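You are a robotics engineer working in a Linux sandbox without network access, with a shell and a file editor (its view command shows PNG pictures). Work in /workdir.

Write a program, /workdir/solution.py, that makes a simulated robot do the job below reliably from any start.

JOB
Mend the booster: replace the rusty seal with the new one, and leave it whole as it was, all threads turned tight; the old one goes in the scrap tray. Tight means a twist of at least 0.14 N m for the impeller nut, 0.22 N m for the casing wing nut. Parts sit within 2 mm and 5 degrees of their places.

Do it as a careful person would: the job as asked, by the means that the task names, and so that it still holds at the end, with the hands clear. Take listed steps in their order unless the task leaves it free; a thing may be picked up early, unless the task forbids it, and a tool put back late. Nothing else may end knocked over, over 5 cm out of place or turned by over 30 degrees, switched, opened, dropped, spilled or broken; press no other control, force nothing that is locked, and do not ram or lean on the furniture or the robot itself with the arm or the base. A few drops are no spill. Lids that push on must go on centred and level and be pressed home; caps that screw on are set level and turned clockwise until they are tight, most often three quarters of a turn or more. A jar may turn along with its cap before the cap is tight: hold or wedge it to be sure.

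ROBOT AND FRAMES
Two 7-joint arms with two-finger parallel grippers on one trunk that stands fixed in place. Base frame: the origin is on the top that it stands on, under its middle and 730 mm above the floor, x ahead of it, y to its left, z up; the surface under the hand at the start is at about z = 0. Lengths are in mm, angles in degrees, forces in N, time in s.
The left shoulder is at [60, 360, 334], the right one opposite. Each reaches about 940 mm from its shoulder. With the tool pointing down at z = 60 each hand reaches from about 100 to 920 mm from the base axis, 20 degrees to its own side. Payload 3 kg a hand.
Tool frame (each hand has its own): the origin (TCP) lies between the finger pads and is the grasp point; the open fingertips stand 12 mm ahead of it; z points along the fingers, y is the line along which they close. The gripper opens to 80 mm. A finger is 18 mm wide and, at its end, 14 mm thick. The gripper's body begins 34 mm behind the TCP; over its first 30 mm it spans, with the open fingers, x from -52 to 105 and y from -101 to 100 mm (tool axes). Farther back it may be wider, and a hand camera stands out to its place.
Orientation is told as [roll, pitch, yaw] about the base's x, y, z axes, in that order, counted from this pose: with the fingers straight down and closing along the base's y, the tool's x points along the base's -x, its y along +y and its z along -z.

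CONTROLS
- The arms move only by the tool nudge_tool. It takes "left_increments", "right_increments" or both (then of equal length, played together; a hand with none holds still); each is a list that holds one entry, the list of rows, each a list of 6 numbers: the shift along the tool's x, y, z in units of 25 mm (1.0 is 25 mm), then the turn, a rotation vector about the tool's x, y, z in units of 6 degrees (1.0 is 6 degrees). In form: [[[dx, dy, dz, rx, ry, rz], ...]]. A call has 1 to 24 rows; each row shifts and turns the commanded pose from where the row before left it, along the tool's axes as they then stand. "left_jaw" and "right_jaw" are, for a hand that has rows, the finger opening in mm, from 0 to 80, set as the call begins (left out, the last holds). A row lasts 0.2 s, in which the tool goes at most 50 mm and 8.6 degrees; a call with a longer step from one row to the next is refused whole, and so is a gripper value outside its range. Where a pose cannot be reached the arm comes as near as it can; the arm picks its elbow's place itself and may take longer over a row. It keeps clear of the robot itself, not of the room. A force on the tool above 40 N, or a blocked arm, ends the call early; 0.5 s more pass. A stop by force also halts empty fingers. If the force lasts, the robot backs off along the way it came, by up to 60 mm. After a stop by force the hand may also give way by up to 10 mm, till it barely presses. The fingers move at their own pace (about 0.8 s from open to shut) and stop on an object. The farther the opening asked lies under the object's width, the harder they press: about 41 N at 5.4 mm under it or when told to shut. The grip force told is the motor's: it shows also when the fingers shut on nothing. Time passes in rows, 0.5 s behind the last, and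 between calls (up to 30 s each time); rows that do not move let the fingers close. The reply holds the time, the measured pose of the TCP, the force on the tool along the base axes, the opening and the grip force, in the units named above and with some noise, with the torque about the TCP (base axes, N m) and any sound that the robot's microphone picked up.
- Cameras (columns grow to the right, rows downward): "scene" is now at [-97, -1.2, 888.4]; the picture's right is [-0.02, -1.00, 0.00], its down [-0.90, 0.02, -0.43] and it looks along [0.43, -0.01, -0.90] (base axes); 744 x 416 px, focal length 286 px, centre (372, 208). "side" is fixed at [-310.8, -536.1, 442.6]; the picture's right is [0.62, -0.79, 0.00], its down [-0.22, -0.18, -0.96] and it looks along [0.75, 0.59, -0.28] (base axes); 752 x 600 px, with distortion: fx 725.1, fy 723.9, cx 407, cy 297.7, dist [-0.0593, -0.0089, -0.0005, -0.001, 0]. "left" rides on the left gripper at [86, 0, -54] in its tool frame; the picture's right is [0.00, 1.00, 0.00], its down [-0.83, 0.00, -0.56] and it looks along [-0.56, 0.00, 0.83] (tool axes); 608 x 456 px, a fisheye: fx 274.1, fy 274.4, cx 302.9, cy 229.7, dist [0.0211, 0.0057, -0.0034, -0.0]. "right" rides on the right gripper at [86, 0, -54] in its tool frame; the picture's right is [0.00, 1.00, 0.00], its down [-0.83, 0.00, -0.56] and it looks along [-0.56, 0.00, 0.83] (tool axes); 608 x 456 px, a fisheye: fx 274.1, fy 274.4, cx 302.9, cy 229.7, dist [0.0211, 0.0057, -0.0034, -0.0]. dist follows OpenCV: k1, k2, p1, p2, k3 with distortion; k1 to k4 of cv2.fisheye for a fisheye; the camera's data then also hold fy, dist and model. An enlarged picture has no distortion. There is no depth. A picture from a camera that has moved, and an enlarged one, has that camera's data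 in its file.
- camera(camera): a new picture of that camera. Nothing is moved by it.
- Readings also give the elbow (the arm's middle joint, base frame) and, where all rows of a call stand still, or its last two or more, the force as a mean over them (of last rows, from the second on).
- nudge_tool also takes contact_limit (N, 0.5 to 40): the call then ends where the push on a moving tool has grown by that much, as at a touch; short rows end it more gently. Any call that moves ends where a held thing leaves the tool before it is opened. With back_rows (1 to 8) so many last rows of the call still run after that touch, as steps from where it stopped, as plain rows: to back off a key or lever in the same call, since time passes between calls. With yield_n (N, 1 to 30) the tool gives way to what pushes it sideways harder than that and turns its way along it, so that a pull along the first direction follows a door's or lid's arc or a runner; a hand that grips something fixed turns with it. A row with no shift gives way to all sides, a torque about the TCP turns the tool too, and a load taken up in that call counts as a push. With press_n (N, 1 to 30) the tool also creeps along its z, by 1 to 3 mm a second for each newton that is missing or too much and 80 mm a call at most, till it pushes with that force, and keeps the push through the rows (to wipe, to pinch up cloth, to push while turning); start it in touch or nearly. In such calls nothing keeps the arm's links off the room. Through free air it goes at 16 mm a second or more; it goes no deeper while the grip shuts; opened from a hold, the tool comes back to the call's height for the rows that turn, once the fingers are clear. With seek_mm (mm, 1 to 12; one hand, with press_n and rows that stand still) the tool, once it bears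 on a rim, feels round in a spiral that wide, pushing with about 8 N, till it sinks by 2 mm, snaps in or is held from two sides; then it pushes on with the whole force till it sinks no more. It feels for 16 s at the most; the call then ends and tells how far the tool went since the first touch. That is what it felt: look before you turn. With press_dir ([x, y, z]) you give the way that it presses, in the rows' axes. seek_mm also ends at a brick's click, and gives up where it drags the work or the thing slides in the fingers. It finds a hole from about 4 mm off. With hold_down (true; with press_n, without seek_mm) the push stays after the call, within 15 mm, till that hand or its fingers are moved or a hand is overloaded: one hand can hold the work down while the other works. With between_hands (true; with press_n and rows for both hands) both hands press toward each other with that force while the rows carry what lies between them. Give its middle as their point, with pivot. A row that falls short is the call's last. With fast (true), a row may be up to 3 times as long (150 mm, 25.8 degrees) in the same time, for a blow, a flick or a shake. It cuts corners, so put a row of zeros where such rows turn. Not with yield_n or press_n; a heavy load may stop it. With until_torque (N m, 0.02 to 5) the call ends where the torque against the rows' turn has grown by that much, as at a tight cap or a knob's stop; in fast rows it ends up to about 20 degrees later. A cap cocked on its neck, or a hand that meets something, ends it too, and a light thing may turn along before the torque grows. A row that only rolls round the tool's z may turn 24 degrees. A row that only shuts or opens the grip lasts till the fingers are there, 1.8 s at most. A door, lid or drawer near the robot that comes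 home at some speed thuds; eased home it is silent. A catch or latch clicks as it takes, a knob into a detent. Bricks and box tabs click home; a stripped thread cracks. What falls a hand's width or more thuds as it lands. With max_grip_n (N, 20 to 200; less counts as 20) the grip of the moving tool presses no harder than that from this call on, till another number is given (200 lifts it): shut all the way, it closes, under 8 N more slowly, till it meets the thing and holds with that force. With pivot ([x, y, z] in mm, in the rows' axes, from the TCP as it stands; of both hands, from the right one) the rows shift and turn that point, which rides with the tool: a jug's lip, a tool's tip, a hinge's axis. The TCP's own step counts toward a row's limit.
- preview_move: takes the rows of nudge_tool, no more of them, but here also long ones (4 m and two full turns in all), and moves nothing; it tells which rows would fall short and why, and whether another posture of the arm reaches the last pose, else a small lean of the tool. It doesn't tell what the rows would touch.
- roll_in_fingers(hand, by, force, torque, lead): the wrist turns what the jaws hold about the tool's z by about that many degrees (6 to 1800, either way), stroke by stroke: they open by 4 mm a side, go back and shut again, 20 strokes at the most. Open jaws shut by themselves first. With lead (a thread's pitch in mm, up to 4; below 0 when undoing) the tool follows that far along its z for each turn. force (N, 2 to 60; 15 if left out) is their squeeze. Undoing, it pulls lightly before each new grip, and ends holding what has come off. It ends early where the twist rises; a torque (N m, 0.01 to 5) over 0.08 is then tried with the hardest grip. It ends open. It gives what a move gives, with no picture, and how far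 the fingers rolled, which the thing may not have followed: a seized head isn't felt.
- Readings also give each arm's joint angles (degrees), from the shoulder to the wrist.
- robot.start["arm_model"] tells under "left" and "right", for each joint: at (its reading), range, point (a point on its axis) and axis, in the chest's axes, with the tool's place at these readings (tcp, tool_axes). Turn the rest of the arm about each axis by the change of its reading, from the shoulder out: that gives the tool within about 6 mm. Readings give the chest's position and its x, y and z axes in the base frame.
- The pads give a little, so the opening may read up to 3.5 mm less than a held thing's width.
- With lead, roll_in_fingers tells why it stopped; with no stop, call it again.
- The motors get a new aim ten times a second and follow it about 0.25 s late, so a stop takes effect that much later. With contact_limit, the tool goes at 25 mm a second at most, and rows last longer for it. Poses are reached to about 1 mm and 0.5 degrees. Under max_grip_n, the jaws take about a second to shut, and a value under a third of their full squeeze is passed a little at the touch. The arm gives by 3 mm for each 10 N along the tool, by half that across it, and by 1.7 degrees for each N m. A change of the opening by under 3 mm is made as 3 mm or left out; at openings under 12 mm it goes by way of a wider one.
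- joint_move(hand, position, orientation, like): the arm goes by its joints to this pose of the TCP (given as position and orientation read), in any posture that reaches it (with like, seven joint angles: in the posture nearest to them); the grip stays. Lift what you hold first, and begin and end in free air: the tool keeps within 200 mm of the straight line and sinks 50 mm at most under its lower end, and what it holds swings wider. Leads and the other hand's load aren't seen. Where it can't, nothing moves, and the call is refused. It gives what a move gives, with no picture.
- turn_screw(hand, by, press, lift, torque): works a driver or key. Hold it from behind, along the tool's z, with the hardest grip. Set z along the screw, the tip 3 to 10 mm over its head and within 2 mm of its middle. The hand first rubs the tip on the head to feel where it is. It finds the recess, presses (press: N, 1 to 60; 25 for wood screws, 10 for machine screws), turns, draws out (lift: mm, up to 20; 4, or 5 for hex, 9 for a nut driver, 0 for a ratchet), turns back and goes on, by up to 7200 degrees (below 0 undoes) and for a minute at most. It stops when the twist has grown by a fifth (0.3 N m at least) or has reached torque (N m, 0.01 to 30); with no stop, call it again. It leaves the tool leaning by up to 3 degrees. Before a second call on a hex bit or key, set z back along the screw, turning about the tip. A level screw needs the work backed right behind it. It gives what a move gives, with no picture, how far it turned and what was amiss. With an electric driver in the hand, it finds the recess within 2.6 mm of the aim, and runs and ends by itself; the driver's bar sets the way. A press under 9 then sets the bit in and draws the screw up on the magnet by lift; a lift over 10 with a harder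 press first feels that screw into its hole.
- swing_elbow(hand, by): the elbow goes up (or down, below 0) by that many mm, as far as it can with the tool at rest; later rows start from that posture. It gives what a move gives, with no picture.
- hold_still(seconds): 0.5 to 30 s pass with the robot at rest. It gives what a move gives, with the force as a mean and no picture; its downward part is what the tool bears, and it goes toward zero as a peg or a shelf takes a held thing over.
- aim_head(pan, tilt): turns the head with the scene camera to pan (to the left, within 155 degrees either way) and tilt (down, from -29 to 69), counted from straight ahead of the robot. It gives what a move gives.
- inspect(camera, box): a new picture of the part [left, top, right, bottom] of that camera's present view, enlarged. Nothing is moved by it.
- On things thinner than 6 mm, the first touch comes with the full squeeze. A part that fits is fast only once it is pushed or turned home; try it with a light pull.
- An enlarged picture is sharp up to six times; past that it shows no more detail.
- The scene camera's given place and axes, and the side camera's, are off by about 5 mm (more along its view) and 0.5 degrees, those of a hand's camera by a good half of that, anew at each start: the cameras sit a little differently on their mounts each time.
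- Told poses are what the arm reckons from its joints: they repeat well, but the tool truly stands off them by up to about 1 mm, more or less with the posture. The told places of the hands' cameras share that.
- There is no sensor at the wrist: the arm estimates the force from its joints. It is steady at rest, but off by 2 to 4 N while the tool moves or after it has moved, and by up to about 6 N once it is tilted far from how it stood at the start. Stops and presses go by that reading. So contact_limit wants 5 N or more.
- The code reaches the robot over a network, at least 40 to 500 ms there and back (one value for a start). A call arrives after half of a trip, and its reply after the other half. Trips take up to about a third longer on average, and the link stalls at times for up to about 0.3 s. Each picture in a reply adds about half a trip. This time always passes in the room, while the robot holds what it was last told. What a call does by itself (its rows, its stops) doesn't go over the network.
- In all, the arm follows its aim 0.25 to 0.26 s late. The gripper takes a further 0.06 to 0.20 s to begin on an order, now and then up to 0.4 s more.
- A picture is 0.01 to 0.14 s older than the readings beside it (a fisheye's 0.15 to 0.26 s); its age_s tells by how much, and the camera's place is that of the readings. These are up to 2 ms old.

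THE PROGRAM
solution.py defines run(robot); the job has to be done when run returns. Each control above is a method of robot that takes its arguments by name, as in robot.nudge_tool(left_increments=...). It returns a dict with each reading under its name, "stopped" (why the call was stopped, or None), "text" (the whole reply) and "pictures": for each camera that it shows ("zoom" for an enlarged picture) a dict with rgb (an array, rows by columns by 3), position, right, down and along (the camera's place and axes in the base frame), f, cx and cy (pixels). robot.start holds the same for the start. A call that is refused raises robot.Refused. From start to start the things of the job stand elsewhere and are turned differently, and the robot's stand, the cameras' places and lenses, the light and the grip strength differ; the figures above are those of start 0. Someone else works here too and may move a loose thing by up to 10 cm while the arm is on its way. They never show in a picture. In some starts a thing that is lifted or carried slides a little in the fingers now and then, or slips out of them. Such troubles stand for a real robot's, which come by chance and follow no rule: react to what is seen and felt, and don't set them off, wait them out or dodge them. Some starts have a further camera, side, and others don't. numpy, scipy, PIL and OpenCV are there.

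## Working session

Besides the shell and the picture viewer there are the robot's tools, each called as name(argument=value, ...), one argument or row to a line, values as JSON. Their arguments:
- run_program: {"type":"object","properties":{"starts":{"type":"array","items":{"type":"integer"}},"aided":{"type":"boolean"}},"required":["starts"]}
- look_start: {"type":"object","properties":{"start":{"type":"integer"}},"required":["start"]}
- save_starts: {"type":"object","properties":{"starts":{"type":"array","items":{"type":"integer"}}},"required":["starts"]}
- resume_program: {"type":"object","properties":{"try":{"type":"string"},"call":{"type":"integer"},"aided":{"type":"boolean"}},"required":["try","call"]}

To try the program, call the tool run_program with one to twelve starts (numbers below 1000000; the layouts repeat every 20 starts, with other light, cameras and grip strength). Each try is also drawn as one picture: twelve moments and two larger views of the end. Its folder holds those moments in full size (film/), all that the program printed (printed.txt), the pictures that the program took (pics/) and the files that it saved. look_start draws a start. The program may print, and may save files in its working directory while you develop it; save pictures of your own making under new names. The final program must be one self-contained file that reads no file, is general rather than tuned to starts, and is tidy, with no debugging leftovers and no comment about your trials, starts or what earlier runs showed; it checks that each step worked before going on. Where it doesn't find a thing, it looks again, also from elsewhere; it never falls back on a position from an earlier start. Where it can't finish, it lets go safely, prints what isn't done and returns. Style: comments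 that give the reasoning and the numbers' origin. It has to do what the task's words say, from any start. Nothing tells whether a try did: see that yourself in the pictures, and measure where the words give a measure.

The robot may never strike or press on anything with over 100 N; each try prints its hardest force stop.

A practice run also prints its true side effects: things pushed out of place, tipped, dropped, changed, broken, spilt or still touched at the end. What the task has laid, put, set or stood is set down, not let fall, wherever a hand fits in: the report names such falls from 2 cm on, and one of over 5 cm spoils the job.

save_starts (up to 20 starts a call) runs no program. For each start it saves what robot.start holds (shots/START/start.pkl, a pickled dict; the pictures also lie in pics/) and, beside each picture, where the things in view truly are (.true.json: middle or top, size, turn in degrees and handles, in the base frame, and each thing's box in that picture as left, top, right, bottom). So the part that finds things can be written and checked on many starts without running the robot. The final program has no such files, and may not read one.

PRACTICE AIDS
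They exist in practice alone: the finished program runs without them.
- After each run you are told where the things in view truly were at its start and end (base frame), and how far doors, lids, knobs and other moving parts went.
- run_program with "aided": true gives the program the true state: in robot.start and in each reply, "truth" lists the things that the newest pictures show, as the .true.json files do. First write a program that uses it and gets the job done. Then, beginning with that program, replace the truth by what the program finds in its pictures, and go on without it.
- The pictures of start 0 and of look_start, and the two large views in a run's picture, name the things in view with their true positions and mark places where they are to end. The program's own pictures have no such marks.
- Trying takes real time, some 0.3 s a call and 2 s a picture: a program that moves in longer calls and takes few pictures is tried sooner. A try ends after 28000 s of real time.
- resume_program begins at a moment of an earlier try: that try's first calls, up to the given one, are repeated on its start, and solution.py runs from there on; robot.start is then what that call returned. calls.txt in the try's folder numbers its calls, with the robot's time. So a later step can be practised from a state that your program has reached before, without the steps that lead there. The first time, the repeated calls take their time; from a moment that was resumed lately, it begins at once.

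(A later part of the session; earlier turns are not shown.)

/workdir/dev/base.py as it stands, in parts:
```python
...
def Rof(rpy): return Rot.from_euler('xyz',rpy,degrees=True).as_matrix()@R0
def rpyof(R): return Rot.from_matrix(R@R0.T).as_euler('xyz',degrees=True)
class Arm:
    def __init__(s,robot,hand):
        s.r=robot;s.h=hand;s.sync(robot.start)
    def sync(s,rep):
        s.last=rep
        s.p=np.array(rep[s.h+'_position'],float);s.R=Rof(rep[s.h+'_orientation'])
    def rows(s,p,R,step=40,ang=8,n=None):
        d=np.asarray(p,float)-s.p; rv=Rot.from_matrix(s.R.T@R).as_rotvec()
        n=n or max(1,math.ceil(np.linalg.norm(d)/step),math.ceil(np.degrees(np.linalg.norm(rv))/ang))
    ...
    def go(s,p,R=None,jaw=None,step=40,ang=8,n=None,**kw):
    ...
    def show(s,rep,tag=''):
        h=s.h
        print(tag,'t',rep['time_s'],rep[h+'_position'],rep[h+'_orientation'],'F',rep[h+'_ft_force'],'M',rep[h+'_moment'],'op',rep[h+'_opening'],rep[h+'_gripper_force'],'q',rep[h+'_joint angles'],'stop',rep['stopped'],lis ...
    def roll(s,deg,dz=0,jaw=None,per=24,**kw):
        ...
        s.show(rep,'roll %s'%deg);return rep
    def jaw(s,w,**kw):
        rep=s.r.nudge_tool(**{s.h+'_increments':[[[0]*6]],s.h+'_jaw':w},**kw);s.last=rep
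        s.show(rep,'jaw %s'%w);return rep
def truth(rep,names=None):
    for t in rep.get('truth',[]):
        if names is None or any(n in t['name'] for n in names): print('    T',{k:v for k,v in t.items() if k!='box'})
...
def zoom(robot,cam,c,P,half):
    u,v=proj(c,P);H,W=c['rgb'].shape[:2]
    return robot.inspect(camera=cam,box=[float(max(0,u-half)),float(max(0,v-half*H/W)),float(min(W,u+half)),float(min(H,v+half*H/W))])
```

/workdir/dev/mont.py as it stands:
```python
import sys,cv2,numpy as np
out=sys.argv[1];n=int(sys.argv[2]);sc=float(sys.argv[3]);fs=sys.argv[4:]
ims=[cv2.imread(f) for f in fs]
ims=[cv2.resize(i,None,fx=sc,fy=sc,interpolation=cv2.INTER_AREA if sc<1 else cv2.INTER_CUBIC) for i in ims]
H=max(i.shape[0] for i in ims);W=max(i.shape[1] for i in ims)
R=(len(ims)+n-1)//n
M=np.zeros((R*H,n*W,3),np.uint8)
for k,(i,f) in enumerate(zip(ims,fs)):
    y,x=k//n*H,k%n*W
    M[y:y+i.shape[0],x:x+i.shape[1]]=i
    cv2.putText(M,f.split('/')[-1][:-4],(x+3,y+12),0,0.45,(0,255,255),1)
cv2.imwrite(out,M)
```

run_program(
  starts=[9],
  aided=true,
)

```text
start 9: the program ran to its end; ended at 56 s after 37 calls; force stops 0; side effects: sp wing is still touched; picture: runs/003_start9/film.png
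truly, at the start (base frame, mm): new seal middle [253.0, 170.0, 8.0], turned -162.0 degrees; blue booster casing middle [244.0, 40.0, 116.0], turned -90.0 degrees; impeller nut middle [255.0, 40.0, 125.0], turned -90.0 degrees; casing wing nut middle [255.0, 98.0, 137.0], turned -90.0 degrees; casing wing nut middle [255.0, -18.0, 137.0], turned -90.0 degrees; scrap tray top [253.0, -102.0, 4.0], turned 93.0 degrees; booster pump leaflet middle [546.0, -22.0, 133.0], turned -89.0 degrees
truly, at the end (base frame, mm): new seal middle [253.0, 170.0, 8.0], turned -162.0 degrees; blue booster casing middle [244.0, 40.0, 116.0], turned -90.0 degrees; casing wing nut middle [255.0, 98.0, 137.0], turned -90.0 degrees; casing wing nut middle [255.0, -18.0, 138.0], turned 25.0 degrees; scrap tray top [253.0, -102.0, 4.0], turned 93.0 degrees; scrap tray middle [253.0, -102.0, 13.0], turned 93.0 degrees; booster pump leaflet middle [546.0, -22.0, 133.0], turned -89.0 degrees
9 q [28.6, -5.8, 33.0, 157.4, 6.4, 27.7, -52.2] stop None []
roll 42 t 44.4 [255.5, -18.2, 146.5] [-0.1, 0.2, 150.0] F [-0.2, 1.1, 2.2] M [-0.12, -0.1, 0.18] op 14.8 24.7 q [32.4, -5.6, 29.0, 157.4, 5.5, 27.5, -93.6] stop None []
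roll 42 t 45.7 [255.6, -17.9, 146.6] [-0.1, 0.3, -167.6] F [4.3, 1.3, 1.3] M [-0.13, -0.04, 0.07] op 14.8 24.7 q [36.1, -5.5, 25.2, 157.5, 4.8, 27.2, -135.5] stop None []
roll 42 t 47.0 [255.4, -17.6, 146.7] [0.0, 0.2, -126.0] F [0.2, 4.0, 0.8] M [-0.02, -0.09, 0.16] op 14.8 25.2 q [39.5, -5.3, 21.7, 157.5, 4.3, 27.3, -176.8] stop None []
time_s: 47.0
left_position: [496.0, 317.0, 338.7]
left_orientation: [0.0, 0.0, -0.1]
left_ft_force: [-0.6, 0.0, 0.1]
left_moment: [0.01, -0.02, 0.01]
left_opening: 80.2
left_gripper_force: 0.1
left_joint angles: [3.9, -19.2, 1.6, 138.2, 0.6, 61.0, 5.1]
left_elbow: [34.1, 359.2, 660.0]
right_position: [255.4, -17.6, 146.7]
right_orientation: [0.0, 0.2, -126.0]
right_ft_force: [0.2, 4.0, 0.8]
right_moment: [-0.02, -0.09, 0.16]
right_opening: 14.8
right_gripper_force: 25.2
right_joint angles: [39.5, -5.3, 21.7, 157.5, 4.3, 27.3, -176.8]
right_elbow: [77.1, -307.0, 655.9]
right joints allow a turn about the tool's z of: [330.0, -30.0]
chest position: [0.0, 0.0, 333.9]
chest axes: [[1.0, 0.0, 0.0], [0.0, 1.0, 0.0], [0.0, 0.0, 1.0]]
head pan, tilt: [0.7, 66.2]
    T {'name': 'casing wing nut', 'centre': [255.0, 98.0, 137.0], 'size': [37.0, 16.0, 20.0], 'yaw': -90.0, 'tilt': 0, 'foot_top_z': [127.0, 146.0]}
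    T {'name': 'casing wing nut', 'centre': [255.0, -18.0, 138.0], 'size': [37.0, 16.0, 20.0], 'yaw': 25.0, 'tilt': 0, 'foot_top_z': [128.0, 148.0]}
jaw 30 t 48.9 [255.4, -18.7, 146.5] [0.0, 0.2, -126.0] F [0.2, 0.8, 1.1] M [-0.13, 0.05, 0.15] op 29.6 0.1 q [39.5, -5.4, 21.6, 157.6, 4.3, 27.3, -176.9] stop None []
go [255.  -18.  167.4] t 50.0 [254.3, -18.1, 166.7] [0.0, 0.3, -126.0] F [0.0, 0.9, -0.9] M [-0.07, 0.0, 0.07] op 29.6 0.1 q [40.2, -9.1, 21.3, 157.2, 6.4, 31.2, -178.2] stop None []
roll -180 t 52.5 [254.7, -18.0, 166.5] [0.1, 0.2, 53.6] F [-1.2, -0.6, 0.0] M [0.18, -0.02, 0.01] op 29.6 0.0 q [14.6, -12.0, 48.5, 156.5, 16.9, 32.9, -5.4] stop None []
go [255.  -18.  147.4] t 54.1 [255.0, -17.9, 147.0] [0.1, 0.2, 54.1] F [-0.3, 0.6, 2.5] M [-0.05, 0.02, 0.06] op 29.6 0.1 q [12.4, -7.5, 50.2, 157.0, 12.3, 28.5, -2.7] stop None []
jaw 0 t 55.6 [254.8, -17.8, 147.1] [0.1, 0.2, 54.0] F [-0.5, 0.8, 2.4] M [-0.07, 0.04, 0.05] op 14.8 25.8 q [12.4, -7.5, 50.2, 157.0, 12.5, 28.5, -2.7] stop None []
```

```bash
cd /workdir; grep -E "^(go|roll|jaw|    T)" runs/003_start9/printed.txt | cut -c1-150; P=runs/003_start9/pics; ls $P | grep png;  python3 dev/mont.py /tmp/m.png 3 0.8 $P/00[1-9]*.png $P/0[1-9]*.png
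```

```text
go [ 400 -100  380] t 2.1 [399.4, -99.9, 379.7] [0.1, -0.1, 45.2] F [1.2, 2.0, 1.0] M [-0.15, 0.15, 0.03] op 80.2 0.1 q [23.9, -23.4, 12.0, 135.3, 5.3
go [255. -18. 200.] t 4.5 [254.5, -18.4, 200.0] [-0.1, -0.1, 90.3] F [0.2, 1.1, 0.9] M [-0.11, 0.09, 0.05] op 29.6 0.0 q [40.5, -14.7, 21.1, 156.1, 8.
go [255. -18. 145.] t 7.6 [255.1, -17.8, 144.6] [-0.1, -0.1, 90.2] F [-0.1, 1.3, 2.0] M [0.05, 0.01, 0.1] op 29.6 0.0 q [38.7, -5.0, 22.5, 157.5, 4.1,
    T {'name': 'new seal', 'centre': [253.0, 170.0, 8.0], 'size': [28.0, 28.0, 16.0], 'yaw': -162.0, 'tilt': 0, 'foot_top_z': [0.0, 16.0]}
    T {'name': 'blue booster casing', 'centre': [244.0, 40.0, 116.0], 'size': [135.0, 103.0, 68.0], 'yaw': -90.0, 'tilt': 0, 'foot_top_z': [82.0, 150.
    T {'name': 'impeller nut', 'centre': [255.0, 40.0, 125.0], 'size': [19.0, 22.0, 13.0], 'yaw': -90.0, 'tilt': 0, 'foot_top_z': [119.0, 132.0]}
    T {'name': 'casing wing nut', 'centre': [255.0, 98.0, 137.0], 'size': [37.0, 16.0, 20.0], 'yaw': -90.0, 'tilt': 0, 'foot_top_z': [127.0, 146.0]}
    T {'name': 'casing wing nut', 'centre': [255.0, -18.0, 137.0], 'size': [37.0, 16.0, 20.0], 'yaw': -90.0, 'tilt': 0, 'foot_top_z': [127.0, 146.0]}
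    T {'name': 'scrap tray', 'top': [253.0, -102.0, 4.0], 'size': [100.0, 80.0], 'yaw': 93.0}
    T {'name': 'scrap tray', 'centre': [253.0, -102.0, 13.0], 'size': [110.0, 90.0, 26.0], 'yaw': 93.0, 'tilt': 0, 'foot_top_z': [0.0, 26.0]}
    T {'name': 'booster pump leaflet', 'centre': [546.0, -22.0, 133.0], 'size': [420.0, 193.0, 265.0], 'yaw': -89.0, 'tilt': 0, 'foot_top_z': [0.0, 26
jaw 0 t 10.3 [255.0, -17.8, 144.7] [-0.1, -0.1, 90.2] F [0.0, 1.3, 2.3] M [0.01, -0.01, 0.13] op 14.8 28.7 q [38.7, -5.0, 22.5, 157.5, 4.1, 27.0, -32.
roll 42 t 12.0 [255.0, -17.9, 144.7] [0.0, -0.2, 131.9] F [0.4, 0.4, 1.7] M [0.05, 0.02, 0.08] op 14.8 28.7 q [41.5, -4.9, 19.5, 157.4, 3.9, 27.2, -74
roll 42 t 13.3 [255.1, -17.8, 144.8] [0.0, -0.2, 174.1] F [-0.2, 1.2, 2.3] M [0.03, 0.13, 0.15] op 14.8 27.7 q [44.2, -4.8, 16.7, 157.3, 3.3, 27.3, -1
roll 42 t 14.7 [255.1, -17.7, 144.9] [0.0, -0.1, -144.1] F [0.1, -0.8, 2.2] M [0.11, -0.09, 0.06] op 14.8 28.6 q [46.7, -4.7, 14.1, 157.3, 2.5, 27.4, 
roll 42 t 16.7 [255.0, -17.6, 145.0] [0.1, -0.1, -101.9] F [0.1, 1.1, 0.7] M [-0.02, -0.08, 0.14] op 14.8 28.1 q [49.2, -4.7, 11.5, 157.3, 1.8, 27.4, 
    T {'name': 'casing wing nut', 'centre': [255.0, 98.0, 137.0], 'size': [37.0, 16.0, 20.0], 'yaw': -90.0, 'tilt': 0, 'foot_top_z': [127.0, 146.0]}
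    T {'name': 'casing wing nut', 'centre': [255.0, -18.0, 137.0], 'size': [37.0, 16.0, 20.0], 'yaw': 48.0, 'tilt': 0, 'foot_top_z': [127.0, 147.0]}
jaw 30 t 19.4 [255.0, -17.9, 145.6] [0.0, -0.2, -101.9] F [0.1, 0.6, 0.1] M [-0.01, 0.11, 0.11] op 29.6 0.1 q [49.2, -4.8, 11.5, 157.3, 1.9, 27.6, -19
go [255.  -18.  165.8] t 20.5 [254.9, -18.4, 164.9] [0.0, -0.1, -101.9] F [-0.2, 1.4, -0.8] M [-0.05, -0.04, 0.12] op 29.6 0.1 q [49.5, -8.3, 11.4, 15
roll -180 t 23.0 [254.8, -18.4, 165.0] [0.0, 0.2, 77.7] F [-0.4, 0.7, 0.7] M [-0.04, -0.04, 0.18] op 29.6 0.0 q [31.8, -9.3, 30.1, 156.9, 8.8, 31.6, -
go [255.  -18.  145.8] t 24.6 [254.8, -17.9, 145.8] [0.1, 0.2, 78.1] F [0.7, 1.1, 2.1] M [-0.06, 0.13, 0.05] op 29.6 0.0 q [30.9, -5.5, 30.6, 157.2, 6
jaw 0 t 26.3 [254.9, -18.2, 145.3] [0.0, 0.2, 78.1] F [0.9, 0.9, 2.2] M [-0.1, 0.17, 0.01] op 14.8 25.0 q [30.8, -5.4, 30.6, 157.3, 5.9, 27.6, -21.9] 
roll 42 t 27.7 [255.1, -18.2, 145.4] [0.0, 0.2, 119.9] F [0.0, 0.7, 2.5] M [0.02, -0.06, 0.07] op 14.8 24.8 q [34.1, -5.2, 27.2, 157.3, 4.8, 27.6, -63
roll 42 t 28.9 [255.3, -18.0, 145.5] [0.0, 0.2, 162.2] F [0.0, 1.8, 2.2] M [-0.13, 0.06, 0.11] op 14.8 24.9 q [37.3, -5.1, 23.9, 157.4, 4.0, 27.4, -10
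roll 42 t 30.9 [255.3, -17.8, 145.6] [0.0, 0.2, -156.2] F [0.2, 2.2, 1.2] M [-0.12, -0.02, 0.14] op 14.8 25.3 q [40.5, -5.1, 20.6, 157.5, 3.6, 27.1, -
roll 42 t 32.3 [255.2, -17.6, 145.8] [0.1, -0.1, -114.0] F [0.1, 0.8, -3.0] M [-0.02, 0.0, 0.07] op 14.8 24.8 q [43.7, -4.9, 17.2, 157.3, 3.0, 27.5, -
    T {'name': 'casing wing nut', 'centre': [255.0, 98.0, 137.0], 'size': [37.0, 16.0, 20.0], 'yaw': -90.0, 'tilt': 0, 'foot_top_z': [127.0, 146.0]}
    T {'name': 'casing wing nut', 'centre': [255.0, -18.0, 138.0], 'size': [37.0, 16.0, 20.0], 'yaw': -144.0, 'tilt': 0, 'foot_top_z': [128.0, 147.0]}
jaw 30 t 34.9 [255.4, -18.3, 146.1] [0.1, -0.1, -114.0] F [0.0, 0.7, 1.3] M [0.01, 0.06, 0.12] op 29.6 0.0 q [43.7, -5.1, 17.2, 157.4, 3.0, 27.6, -187
go [255.  -18.  166.6] t 36.0 [254.7, -18.4, 166.3] [0.1, 0.0, -114.1] F [0.8, 1.3, -0.2] M [-0.17, 0.12, -0.1] op 29.6 0.0 q [44.2, -8.8, 17.0, 157.1
roll -180 t 38.4 [254.9, -18.4, 166.1] [-0.1, 0.1, 65.5] F [0.0, -0.1, 0.1] M [0.01, 0.08, 0.14] op 29.6 0.1 q [25.9, -10.1, 36.4, 156.9, 11.1, 31.9, 
go [255.  -18.  146.6] t 40.1 [254.6, -18.3, 146.0] [-0.1, 0.2, 66.0] F [0.2, 0.2, 2.1] M [0.05, 0.08, 0.06] op 29.6 0.1 q [24.6, -6.0, 37.3, 157.3, 7
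jaw 0 t 41.8 [254.8, -18.3, 146.2] [-0.1, 0.1, 65.9] F [0.2, 0.4, 2.0] M [0.08, 0.05, 0.07] op 14.8 25.5 q [24.6, -6.1, 37.3, 157.3, 7.6, 27.8, -10.9]
roll 42 t 43.1 [255.1, -18.4, 146.3] [-0.1, 0.1, 108.0] F [0.2, 1.5, 1.7] M [-0.18, -0.03, 0.21] op 14.8 24.9 q [28.6, -5.8, 33.0, 157.4, 6.4, 27.7, -
roll 42 t 44.4 [255.5, -18.2, 146.5] [-0.1, 0.2, 150.0] F [-0.2, 1.1, 2.2] M [-0.12, -0.1, 0.18] op 14.8 24.7 q [32.4, -5.6, 29.0, 157.4, 5.5, 27.5, -
roll 42 t 45.7 [255.6, -17.9, 146.6] [-0.1, 0.3, -167.6] F [4.3, 1.3, 1.3] M [-0.13, -0.04, 0.07] op 14.8 24.7 q [36.1, -5.5, 25.2, 157.5, 4.8, 27.2, 
roll 42 t 47.0 [255.4, -17.6, 146.7] [0.0, 0.2, -126.0] F [0.2, 4.0, 0.8] M [-0.02, -0.09, 0.16] op 14.8 25.2 q [39.5, -5.3, 21.7, 157.5, 4.3, 27.3, -
    T {'name': 'casing wing nut', 'centre': [255.0, 98.0, 137.0], 'size': [37.0, 16.0, 20.0], 'yaw': -90.0, 'tilt': 0, 'foot_top_z': [127.0, 146.0]}
    T {'name': 'casing wing nut', 'centre': [255.0, -18.0, 138.0], 'size': [37.0, 16.0, 20.0], 'yaw': 25.0, 'tilt': 0, 'foot_top_z': [128.0, 148.0]}
jaw 30 t 48.9 [255.4, -18.7, 146.5] [0.0, 0.2, -126.0] F [0.2, 0.8, 1.1] M [-0.13, 0.05, 0.15] op 29.6 0.1 q [39.5, -5.4, 21.6, 157.6, 4.3, 27.3, -176
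go [255.  -18.  167.4] t 50.0 [254.3, -18.1, 166.7] [0.0, 0.3, -126.0] F [0.0, 0.9, -0.9] M [-0.07, 0.0, 0.07] op 29.6 0.1 q [40.2, -9.1, 21.3, 157.2,
roll -180 t 52.5 [254.7, -18.0, 166.5] [0.1, 0.2, 53.6] F [-1.2, -0.6, 0.0] M [0.18, -0.02, 0.01] op 29.6 0.0 q [14.6, -12.0, 48.5, 156.5, 16.9, 32.9,
go [255.  -18.  147.4] t 54.1 [255.0, -17.9, 147.0] [0.1, 0.2, 54.1] F [-0.3, 0.6, 2.5] M [-0.05, 0.02, 0.06] op 29.6 0.1 q [12.4, -7.5, 50.2, 157.0, 
jaw 0 t 55.6 [254.8, -17.8, 147.1] [0.1, 0.2, 54.0] F [-0.5, 0.8, 2.4] M [-0.07, 0.04, 0.05] op 14.8 25.8 q [12.4, -7.5, 50.2, 157.0, 12.5, 28.5, -2.7
000_left.png
000_right.png
000_scene.png
000_side.png
005_zoom.png
006_right.png
008_zoom.png
014_zoom.png
027_zoom.png
040_zoom.png
```

View /tmp/m.png

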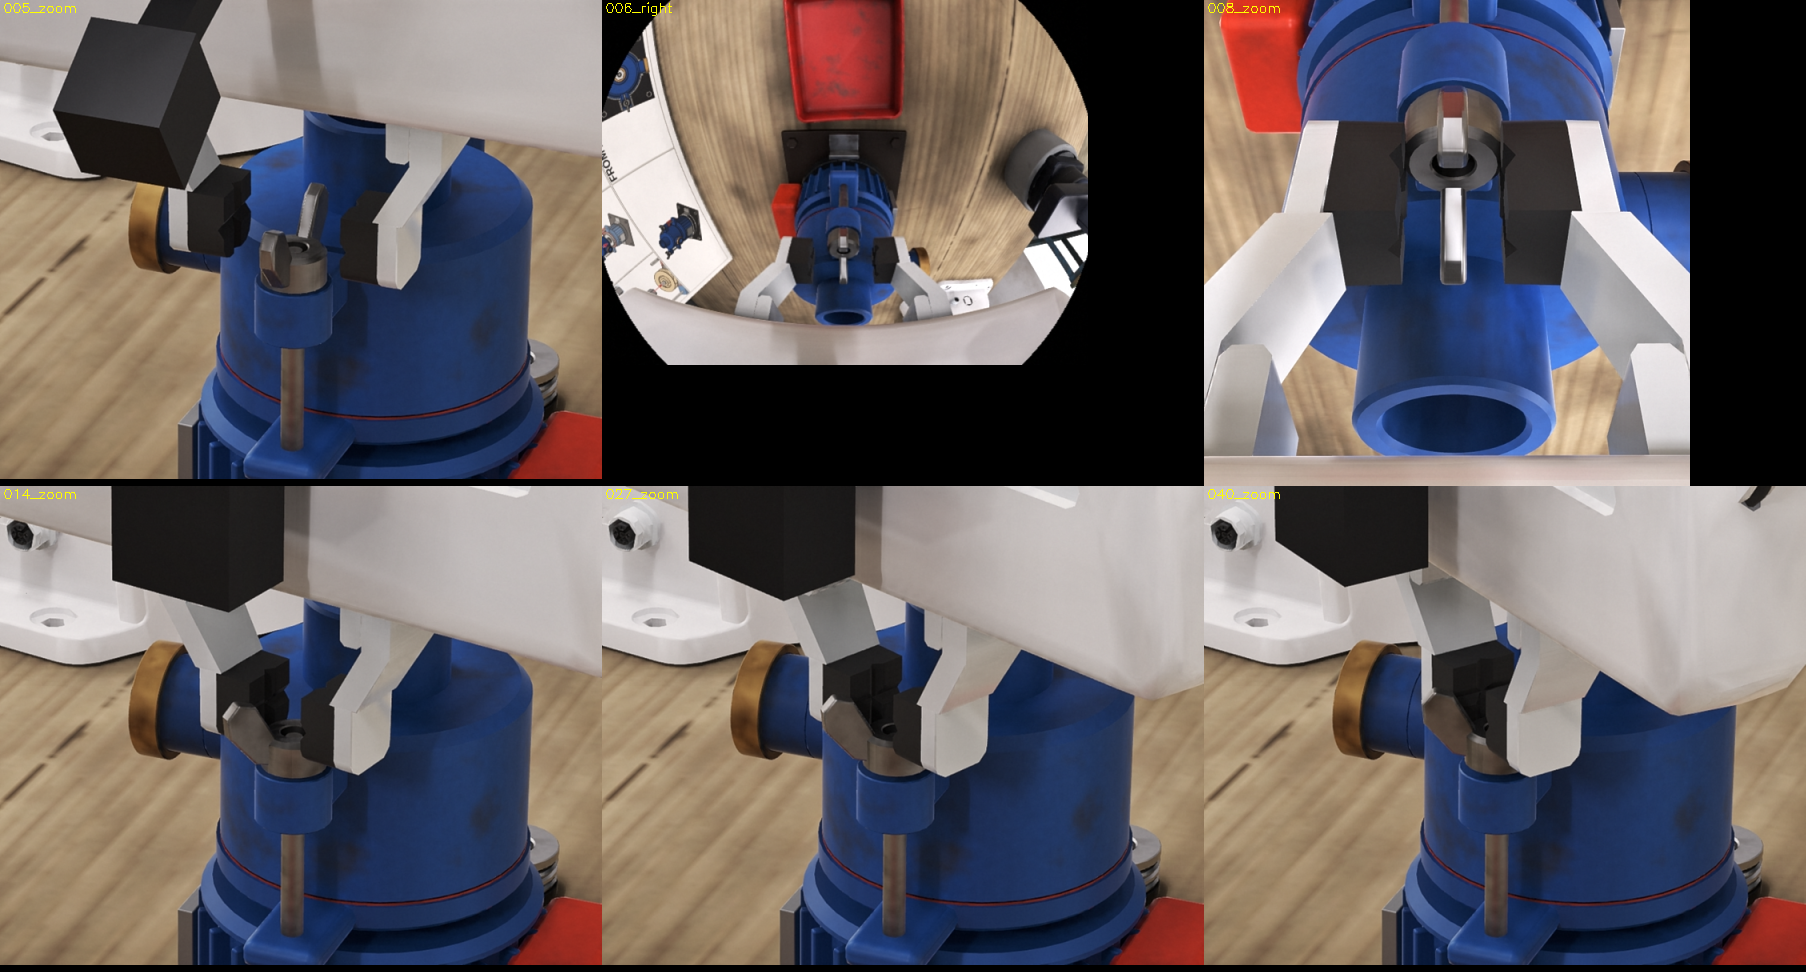

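```bash
cd /workdir; python3 - <<'E'
s=open('dev/base.py').read()
s=s.replace("""'op',rep[h+'_opening'],rep[h+'_gripper_force'],'q',rep[h+'_joint angles'],'stop',rep['stopped'],list(rep.get('pictures',{})))""","""'op',rep[h+'_opening'],rep[h+'_gripper_force'],'q7',rep[h+'_joint angles'][6],rep['stopped'] or '',extra(rep))""")
s=s.replace("class Arm:","""def extra(rep):
    return ' | '.join(l for l in rep['text'].split('\\n') if not l.startswith(('time_s','left_','right_','chest ','head pan','left joints','right joints')))
class Arm:""")
s=s.replace("    def jaw(s,w","""    def seq(s,items,jaw=None,tag='seq',**kw):
        # items: ('w',n) | ('z',dz,n) | ('r',deg,dz)
        rows=[];dzs=0;dg=0
        for it in items:
            if it[0]=='w': rows+=[[0]*6]*it[1]
            elif it[0]=='z': rows+=[[0,0,-it[1]/it[2]/25,0,0,0]]*it[2];dzs+=it[1]
            else:
                n=math.ceil(abs(it[1])/23); rows+=[[0,0,-it[2]/n/25,0,0,-it[1]/n/6]]*n;dzs+=it[2];dg+=it[1]
        a={s.h+'_increments':[rows]}
        if jaw is not None:a[s.h+'_jaw']=jaw
        rep=s.r.nudge_tool(**a,**kw); s.last=rep
        if rep['stopped']: s.sync(rep)
        else:
            s.p=s.p-s.R[:,2]*dzs; s.R=s.R@Rot.from_euler('z',-dg,degrees=True).as_matrix()
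        s.show(rep,tag);return rep
    def jaw(s,w""")
open('dev/base.py','w').write(s)
E
cat dev/base.py > solution.py; cat >> solution.py <<'E'
def run(robot):
    A=Arm(robot,'right'); side=robot.start['pictures']['side']
    C=np.array([255.,40,0])
    A.go([400,-100,380],Rof([0,0,30]))
    for sy,park in((-58,[370,-80]),(58,[370,-30])):
        A.go(C+[0,sy,200],Rof([0,0,90]),jaw=30)
        A.go(C+[0,sy,145.5],step=15)
        A.jaw(0,max_grip_n=40)
        A.seq([('r',60,0.1)])
        A.seq([('w',2),('z',18,2),('r',-180,0),('z',-18,3)],jaw=28)
        for k in range(16):
            A.seq([('w',5),('r',180,0.3),('w',1)],jaw=0,tag='turn%d'%k)
            z=A.last['right_position'][2]
            r=A.seq([('z',3,2),('w',3)],tag='pull')
            if r['right_position'][2]-z>2.0 and r['right_ft_force'][2]>-4:
                break
            A.seq([('z',-3,1)])
            if k%3==0: r=zoom(robot,'side',side,C+[0,sy,135],63);truth(r,['wing'])
            A.seq([('w',2),('z',18,2),('r',-180,0),('z',-18,3)],jaw=28)
        r=zoom(robot,'side',side,C+[0,sy,135],63);truth(r,['wing'])
        A.go(A.p+[0,0,40],step=15)
        r=robot.inspect(camera='right',box=[220,250,380,410]);truth(r,['wing'])
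        A.go(park+[200],Rof([0,0,90]))
        A.go(park+[30]); A.go(park+[8],step=5,contact_limit=6)
        A.jaw(30); A.go(park+[200])
    A.go(C+[0,0,200],Rof([0,0,90]),jaw=55)
    r=zoom(robot,'side',side,C+[0,0,110],90);truth(r)
    A.go(C+[0,0,146],step=15)
    A.jaw(0,max_grip_n=60)
    A.go(A.p+[0,0,10],step=3)
    A.go(A.p+[0,0,60],step=10)
    r=zoom(robot,'side',side,C+[0,0,130],100);truth(r)
    r=robot.camera(camera='right')
    A.go([150,-100,230]); A.go([150,-100,90]);A.go([150,-100,55],step=5,contact_limit=8)
    A.jaw(60);A.go([150,-100,220])
    A.go(C+[0,0,180],Rof([0,0,0]),jaw=80)
    r=zoom(robot,'side',side,C+[0,0,105],63);truth(r)
    r=robot.inspect(camera='right',box=[200,130,400,330])
E
```

```text
(no output)
```

run_program(
  starts=[9],
  aided=true,
)

```text
start 9: the program ran to its end; ended at 309 s after 134 calls; force stops 4, the hardest at 60 N; side effects: none; picture: runs/004_start9/film.png
truly, at the start (base frame, mm): new seal middle [253.0, 170.0, 8.0], turned -162.0 degrees; blue booster casing middle [244.0, 40.0, 116.0], turned -90.0 degrees; impeller nut middle [255.0, 40.0, 125.0], turned -90.0 degrees; casing wing nut middle [255.0, 98.0, 137.0], turned -90.0 degrees; casing wing nut middle [255.0, -18.0, 137.0], turned -90.0 degrees; scrap tray top [253.0, -102.0, 4.0], turned 93.0 degrees; booster pump leaflet middle [546.0, -22.0, 133.0], turned -89.0 degrees
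truly, at the end (base frame, mm): new seal middle [253.0, 170.0, 8.0], turned -162.0 degrees; closed pump impeller middle [255.0, 40.0, 113.0], turned -90.0 degrees; blue booster casing middle [243.0, 40.0, 116.0], turned -90.0 degrees; impeller nut middle [255.0, 40.0, 125.0], turned -90.0 degrees; casing wing nut middle [255.0, 98.0, 142.0], turned 111.0 degrees; casing wing nut middle [255.0, -18.0, 142.0], turned -132.0 degrees; scrap tray top [253.0, -102.0, 4.0], turned 93.0 degrees; scrap tray middle [253.0, -102.0, 13.0], turned 93.0 degrees; booster pump leaflet middle [546.0, -22.0, 133.0], turned -89.0 degrees
133.0], 'size': [420.0, 193.0, 265.0], 'yaw': -89.0, 'tilt': 0, 'foot_top_z': [0.0, 265.0]}
go [ 150 -100  230] t 299.1 [150.2, -99.7, 230.1] [-0.2, -0.4, 90.0] F [1.9, 1.7, 0.6] M [-0.16, 0.28, -0.02] op 0.0 28.6 q7 7.6  stops so far: 4, the hardest at 60 N
go [ 150 -100   90] t 300.3 [149.8, -100.1, 167.5] [0.1, 0.0, 90.1] F [0.3, 1.4, 1.3] M [-0.11, 0.01, 0.04] op 0.0 28.5 q7 17.1  right hand out of reach, approached as far as the arm can: row 2 (row 2: the arm would meet the robot's body; short by 7.0 mm and 0.0 degrees) | stops so far: 4, the hardest at 60 N
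go [ 150 -100   55] t 301.4 [149.7, -100.2, 167.2] [0.1, -0.1, 90.1] F [0.6, 1.2, 1.1] M [-0.08, 0.15, 0.06] op 0.0 28.7 q7 17.1  right hand out of reach, approached as far as the arm can: row 1 (row 1: the arm would meet the robot's body; short by 5.0 mm and 0.0 degrees) | stops so far: 4, the hardest at 60 N
jaw 60 t 303.0 [149.7, -100.2, 167.1] [0.1, -0.1, 90.1] F [0.6, 1.1, 1.1] M [-0.07, 0.13, 0.06] op 59.7 0.0 q7 17.2  stops so far: 4, the hardest at 60 N
go [ 150 -100  220] t 304.9 [149.2, -100.1, 332.3] [0.0, -0.3, 90.1] F [0.3, -1.2, -0.6] M [0.16, 0.05, 0.0] op 59.7 0.0 q7 13.7  stops so far: 4, the hardest at 60 N
go [255.  40. 180.] t 308.2 [255.1, 39.7, 292.1] [0.0, 0.0, -0.2] F [-1.3, -0.4, 1.4] M [0.02, -0.15, 0.06] op 79.8 0.1 q7 79.0  stops so far: 4, the hardest at 60 N
    T {'name': 'new seal', 'centre': [253.0, 170.0, 8.0], 'size': [28.0, 28.0, 16.0], 'yaw': -162.0, 'tilt': 0, 'foot_top_z': [0.0, 16.0]}
    T {'name': 'blue booster casing', 'centre': [243.0, 40.0, 116.0], 'size': [135.0, 103.0, 68.0], 'yaw': -90.0, 'tilt': 0, 'foot_top_z': [82.0, 150.0]}
    T {'name': 'impeller nut', 'centre': [255.0, 40.0, 125.0], 'size': [19.0, 22.0, 13.0], 'yaw': -90.0, 'tilt': 0, 'foot_top_z': [119.0, 132.0]}
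    T {'name': 'casing wing nut', 'centre': [255.0, 98.0, 142.0], 'size': [37.0, 16.0, 20.0], 'yaw': 111.0, 'tilt': 0, 'foot_top_z': [133.0, 152.0]}
    T {'name': 'casing wing nut', 'centre': [255.0, -18.0, 142.0], 'size': [37.0, 16.0, 20.0], 'yaw': -132.0, 'tilt': 0, 'foot_top_z': [132.0, 151.0]}
    T {'name': 'scrap tray', 'top': [253.0, -102.0, 4.0], 'size': [100.0, 80.0], 'yaw': 93.0}
    T {'name': 'scrap tray', 'centre': [253.0, -102.0, 13.0], 'size': [110.0, 90.0, 26.0], 'yaw': 93.0, 'tilt': 0, 'foot_top_z': [0.0, 26.0]}
    T {'name': 'booster pump leaflet', 'centre': [546.0, -22.0, 133.0], 'size': [420.0, 193.0, 265.0], 'yaw': -89.0, 'tilt': 0, 'foot_top_z': [0.0, 265.0]}
```

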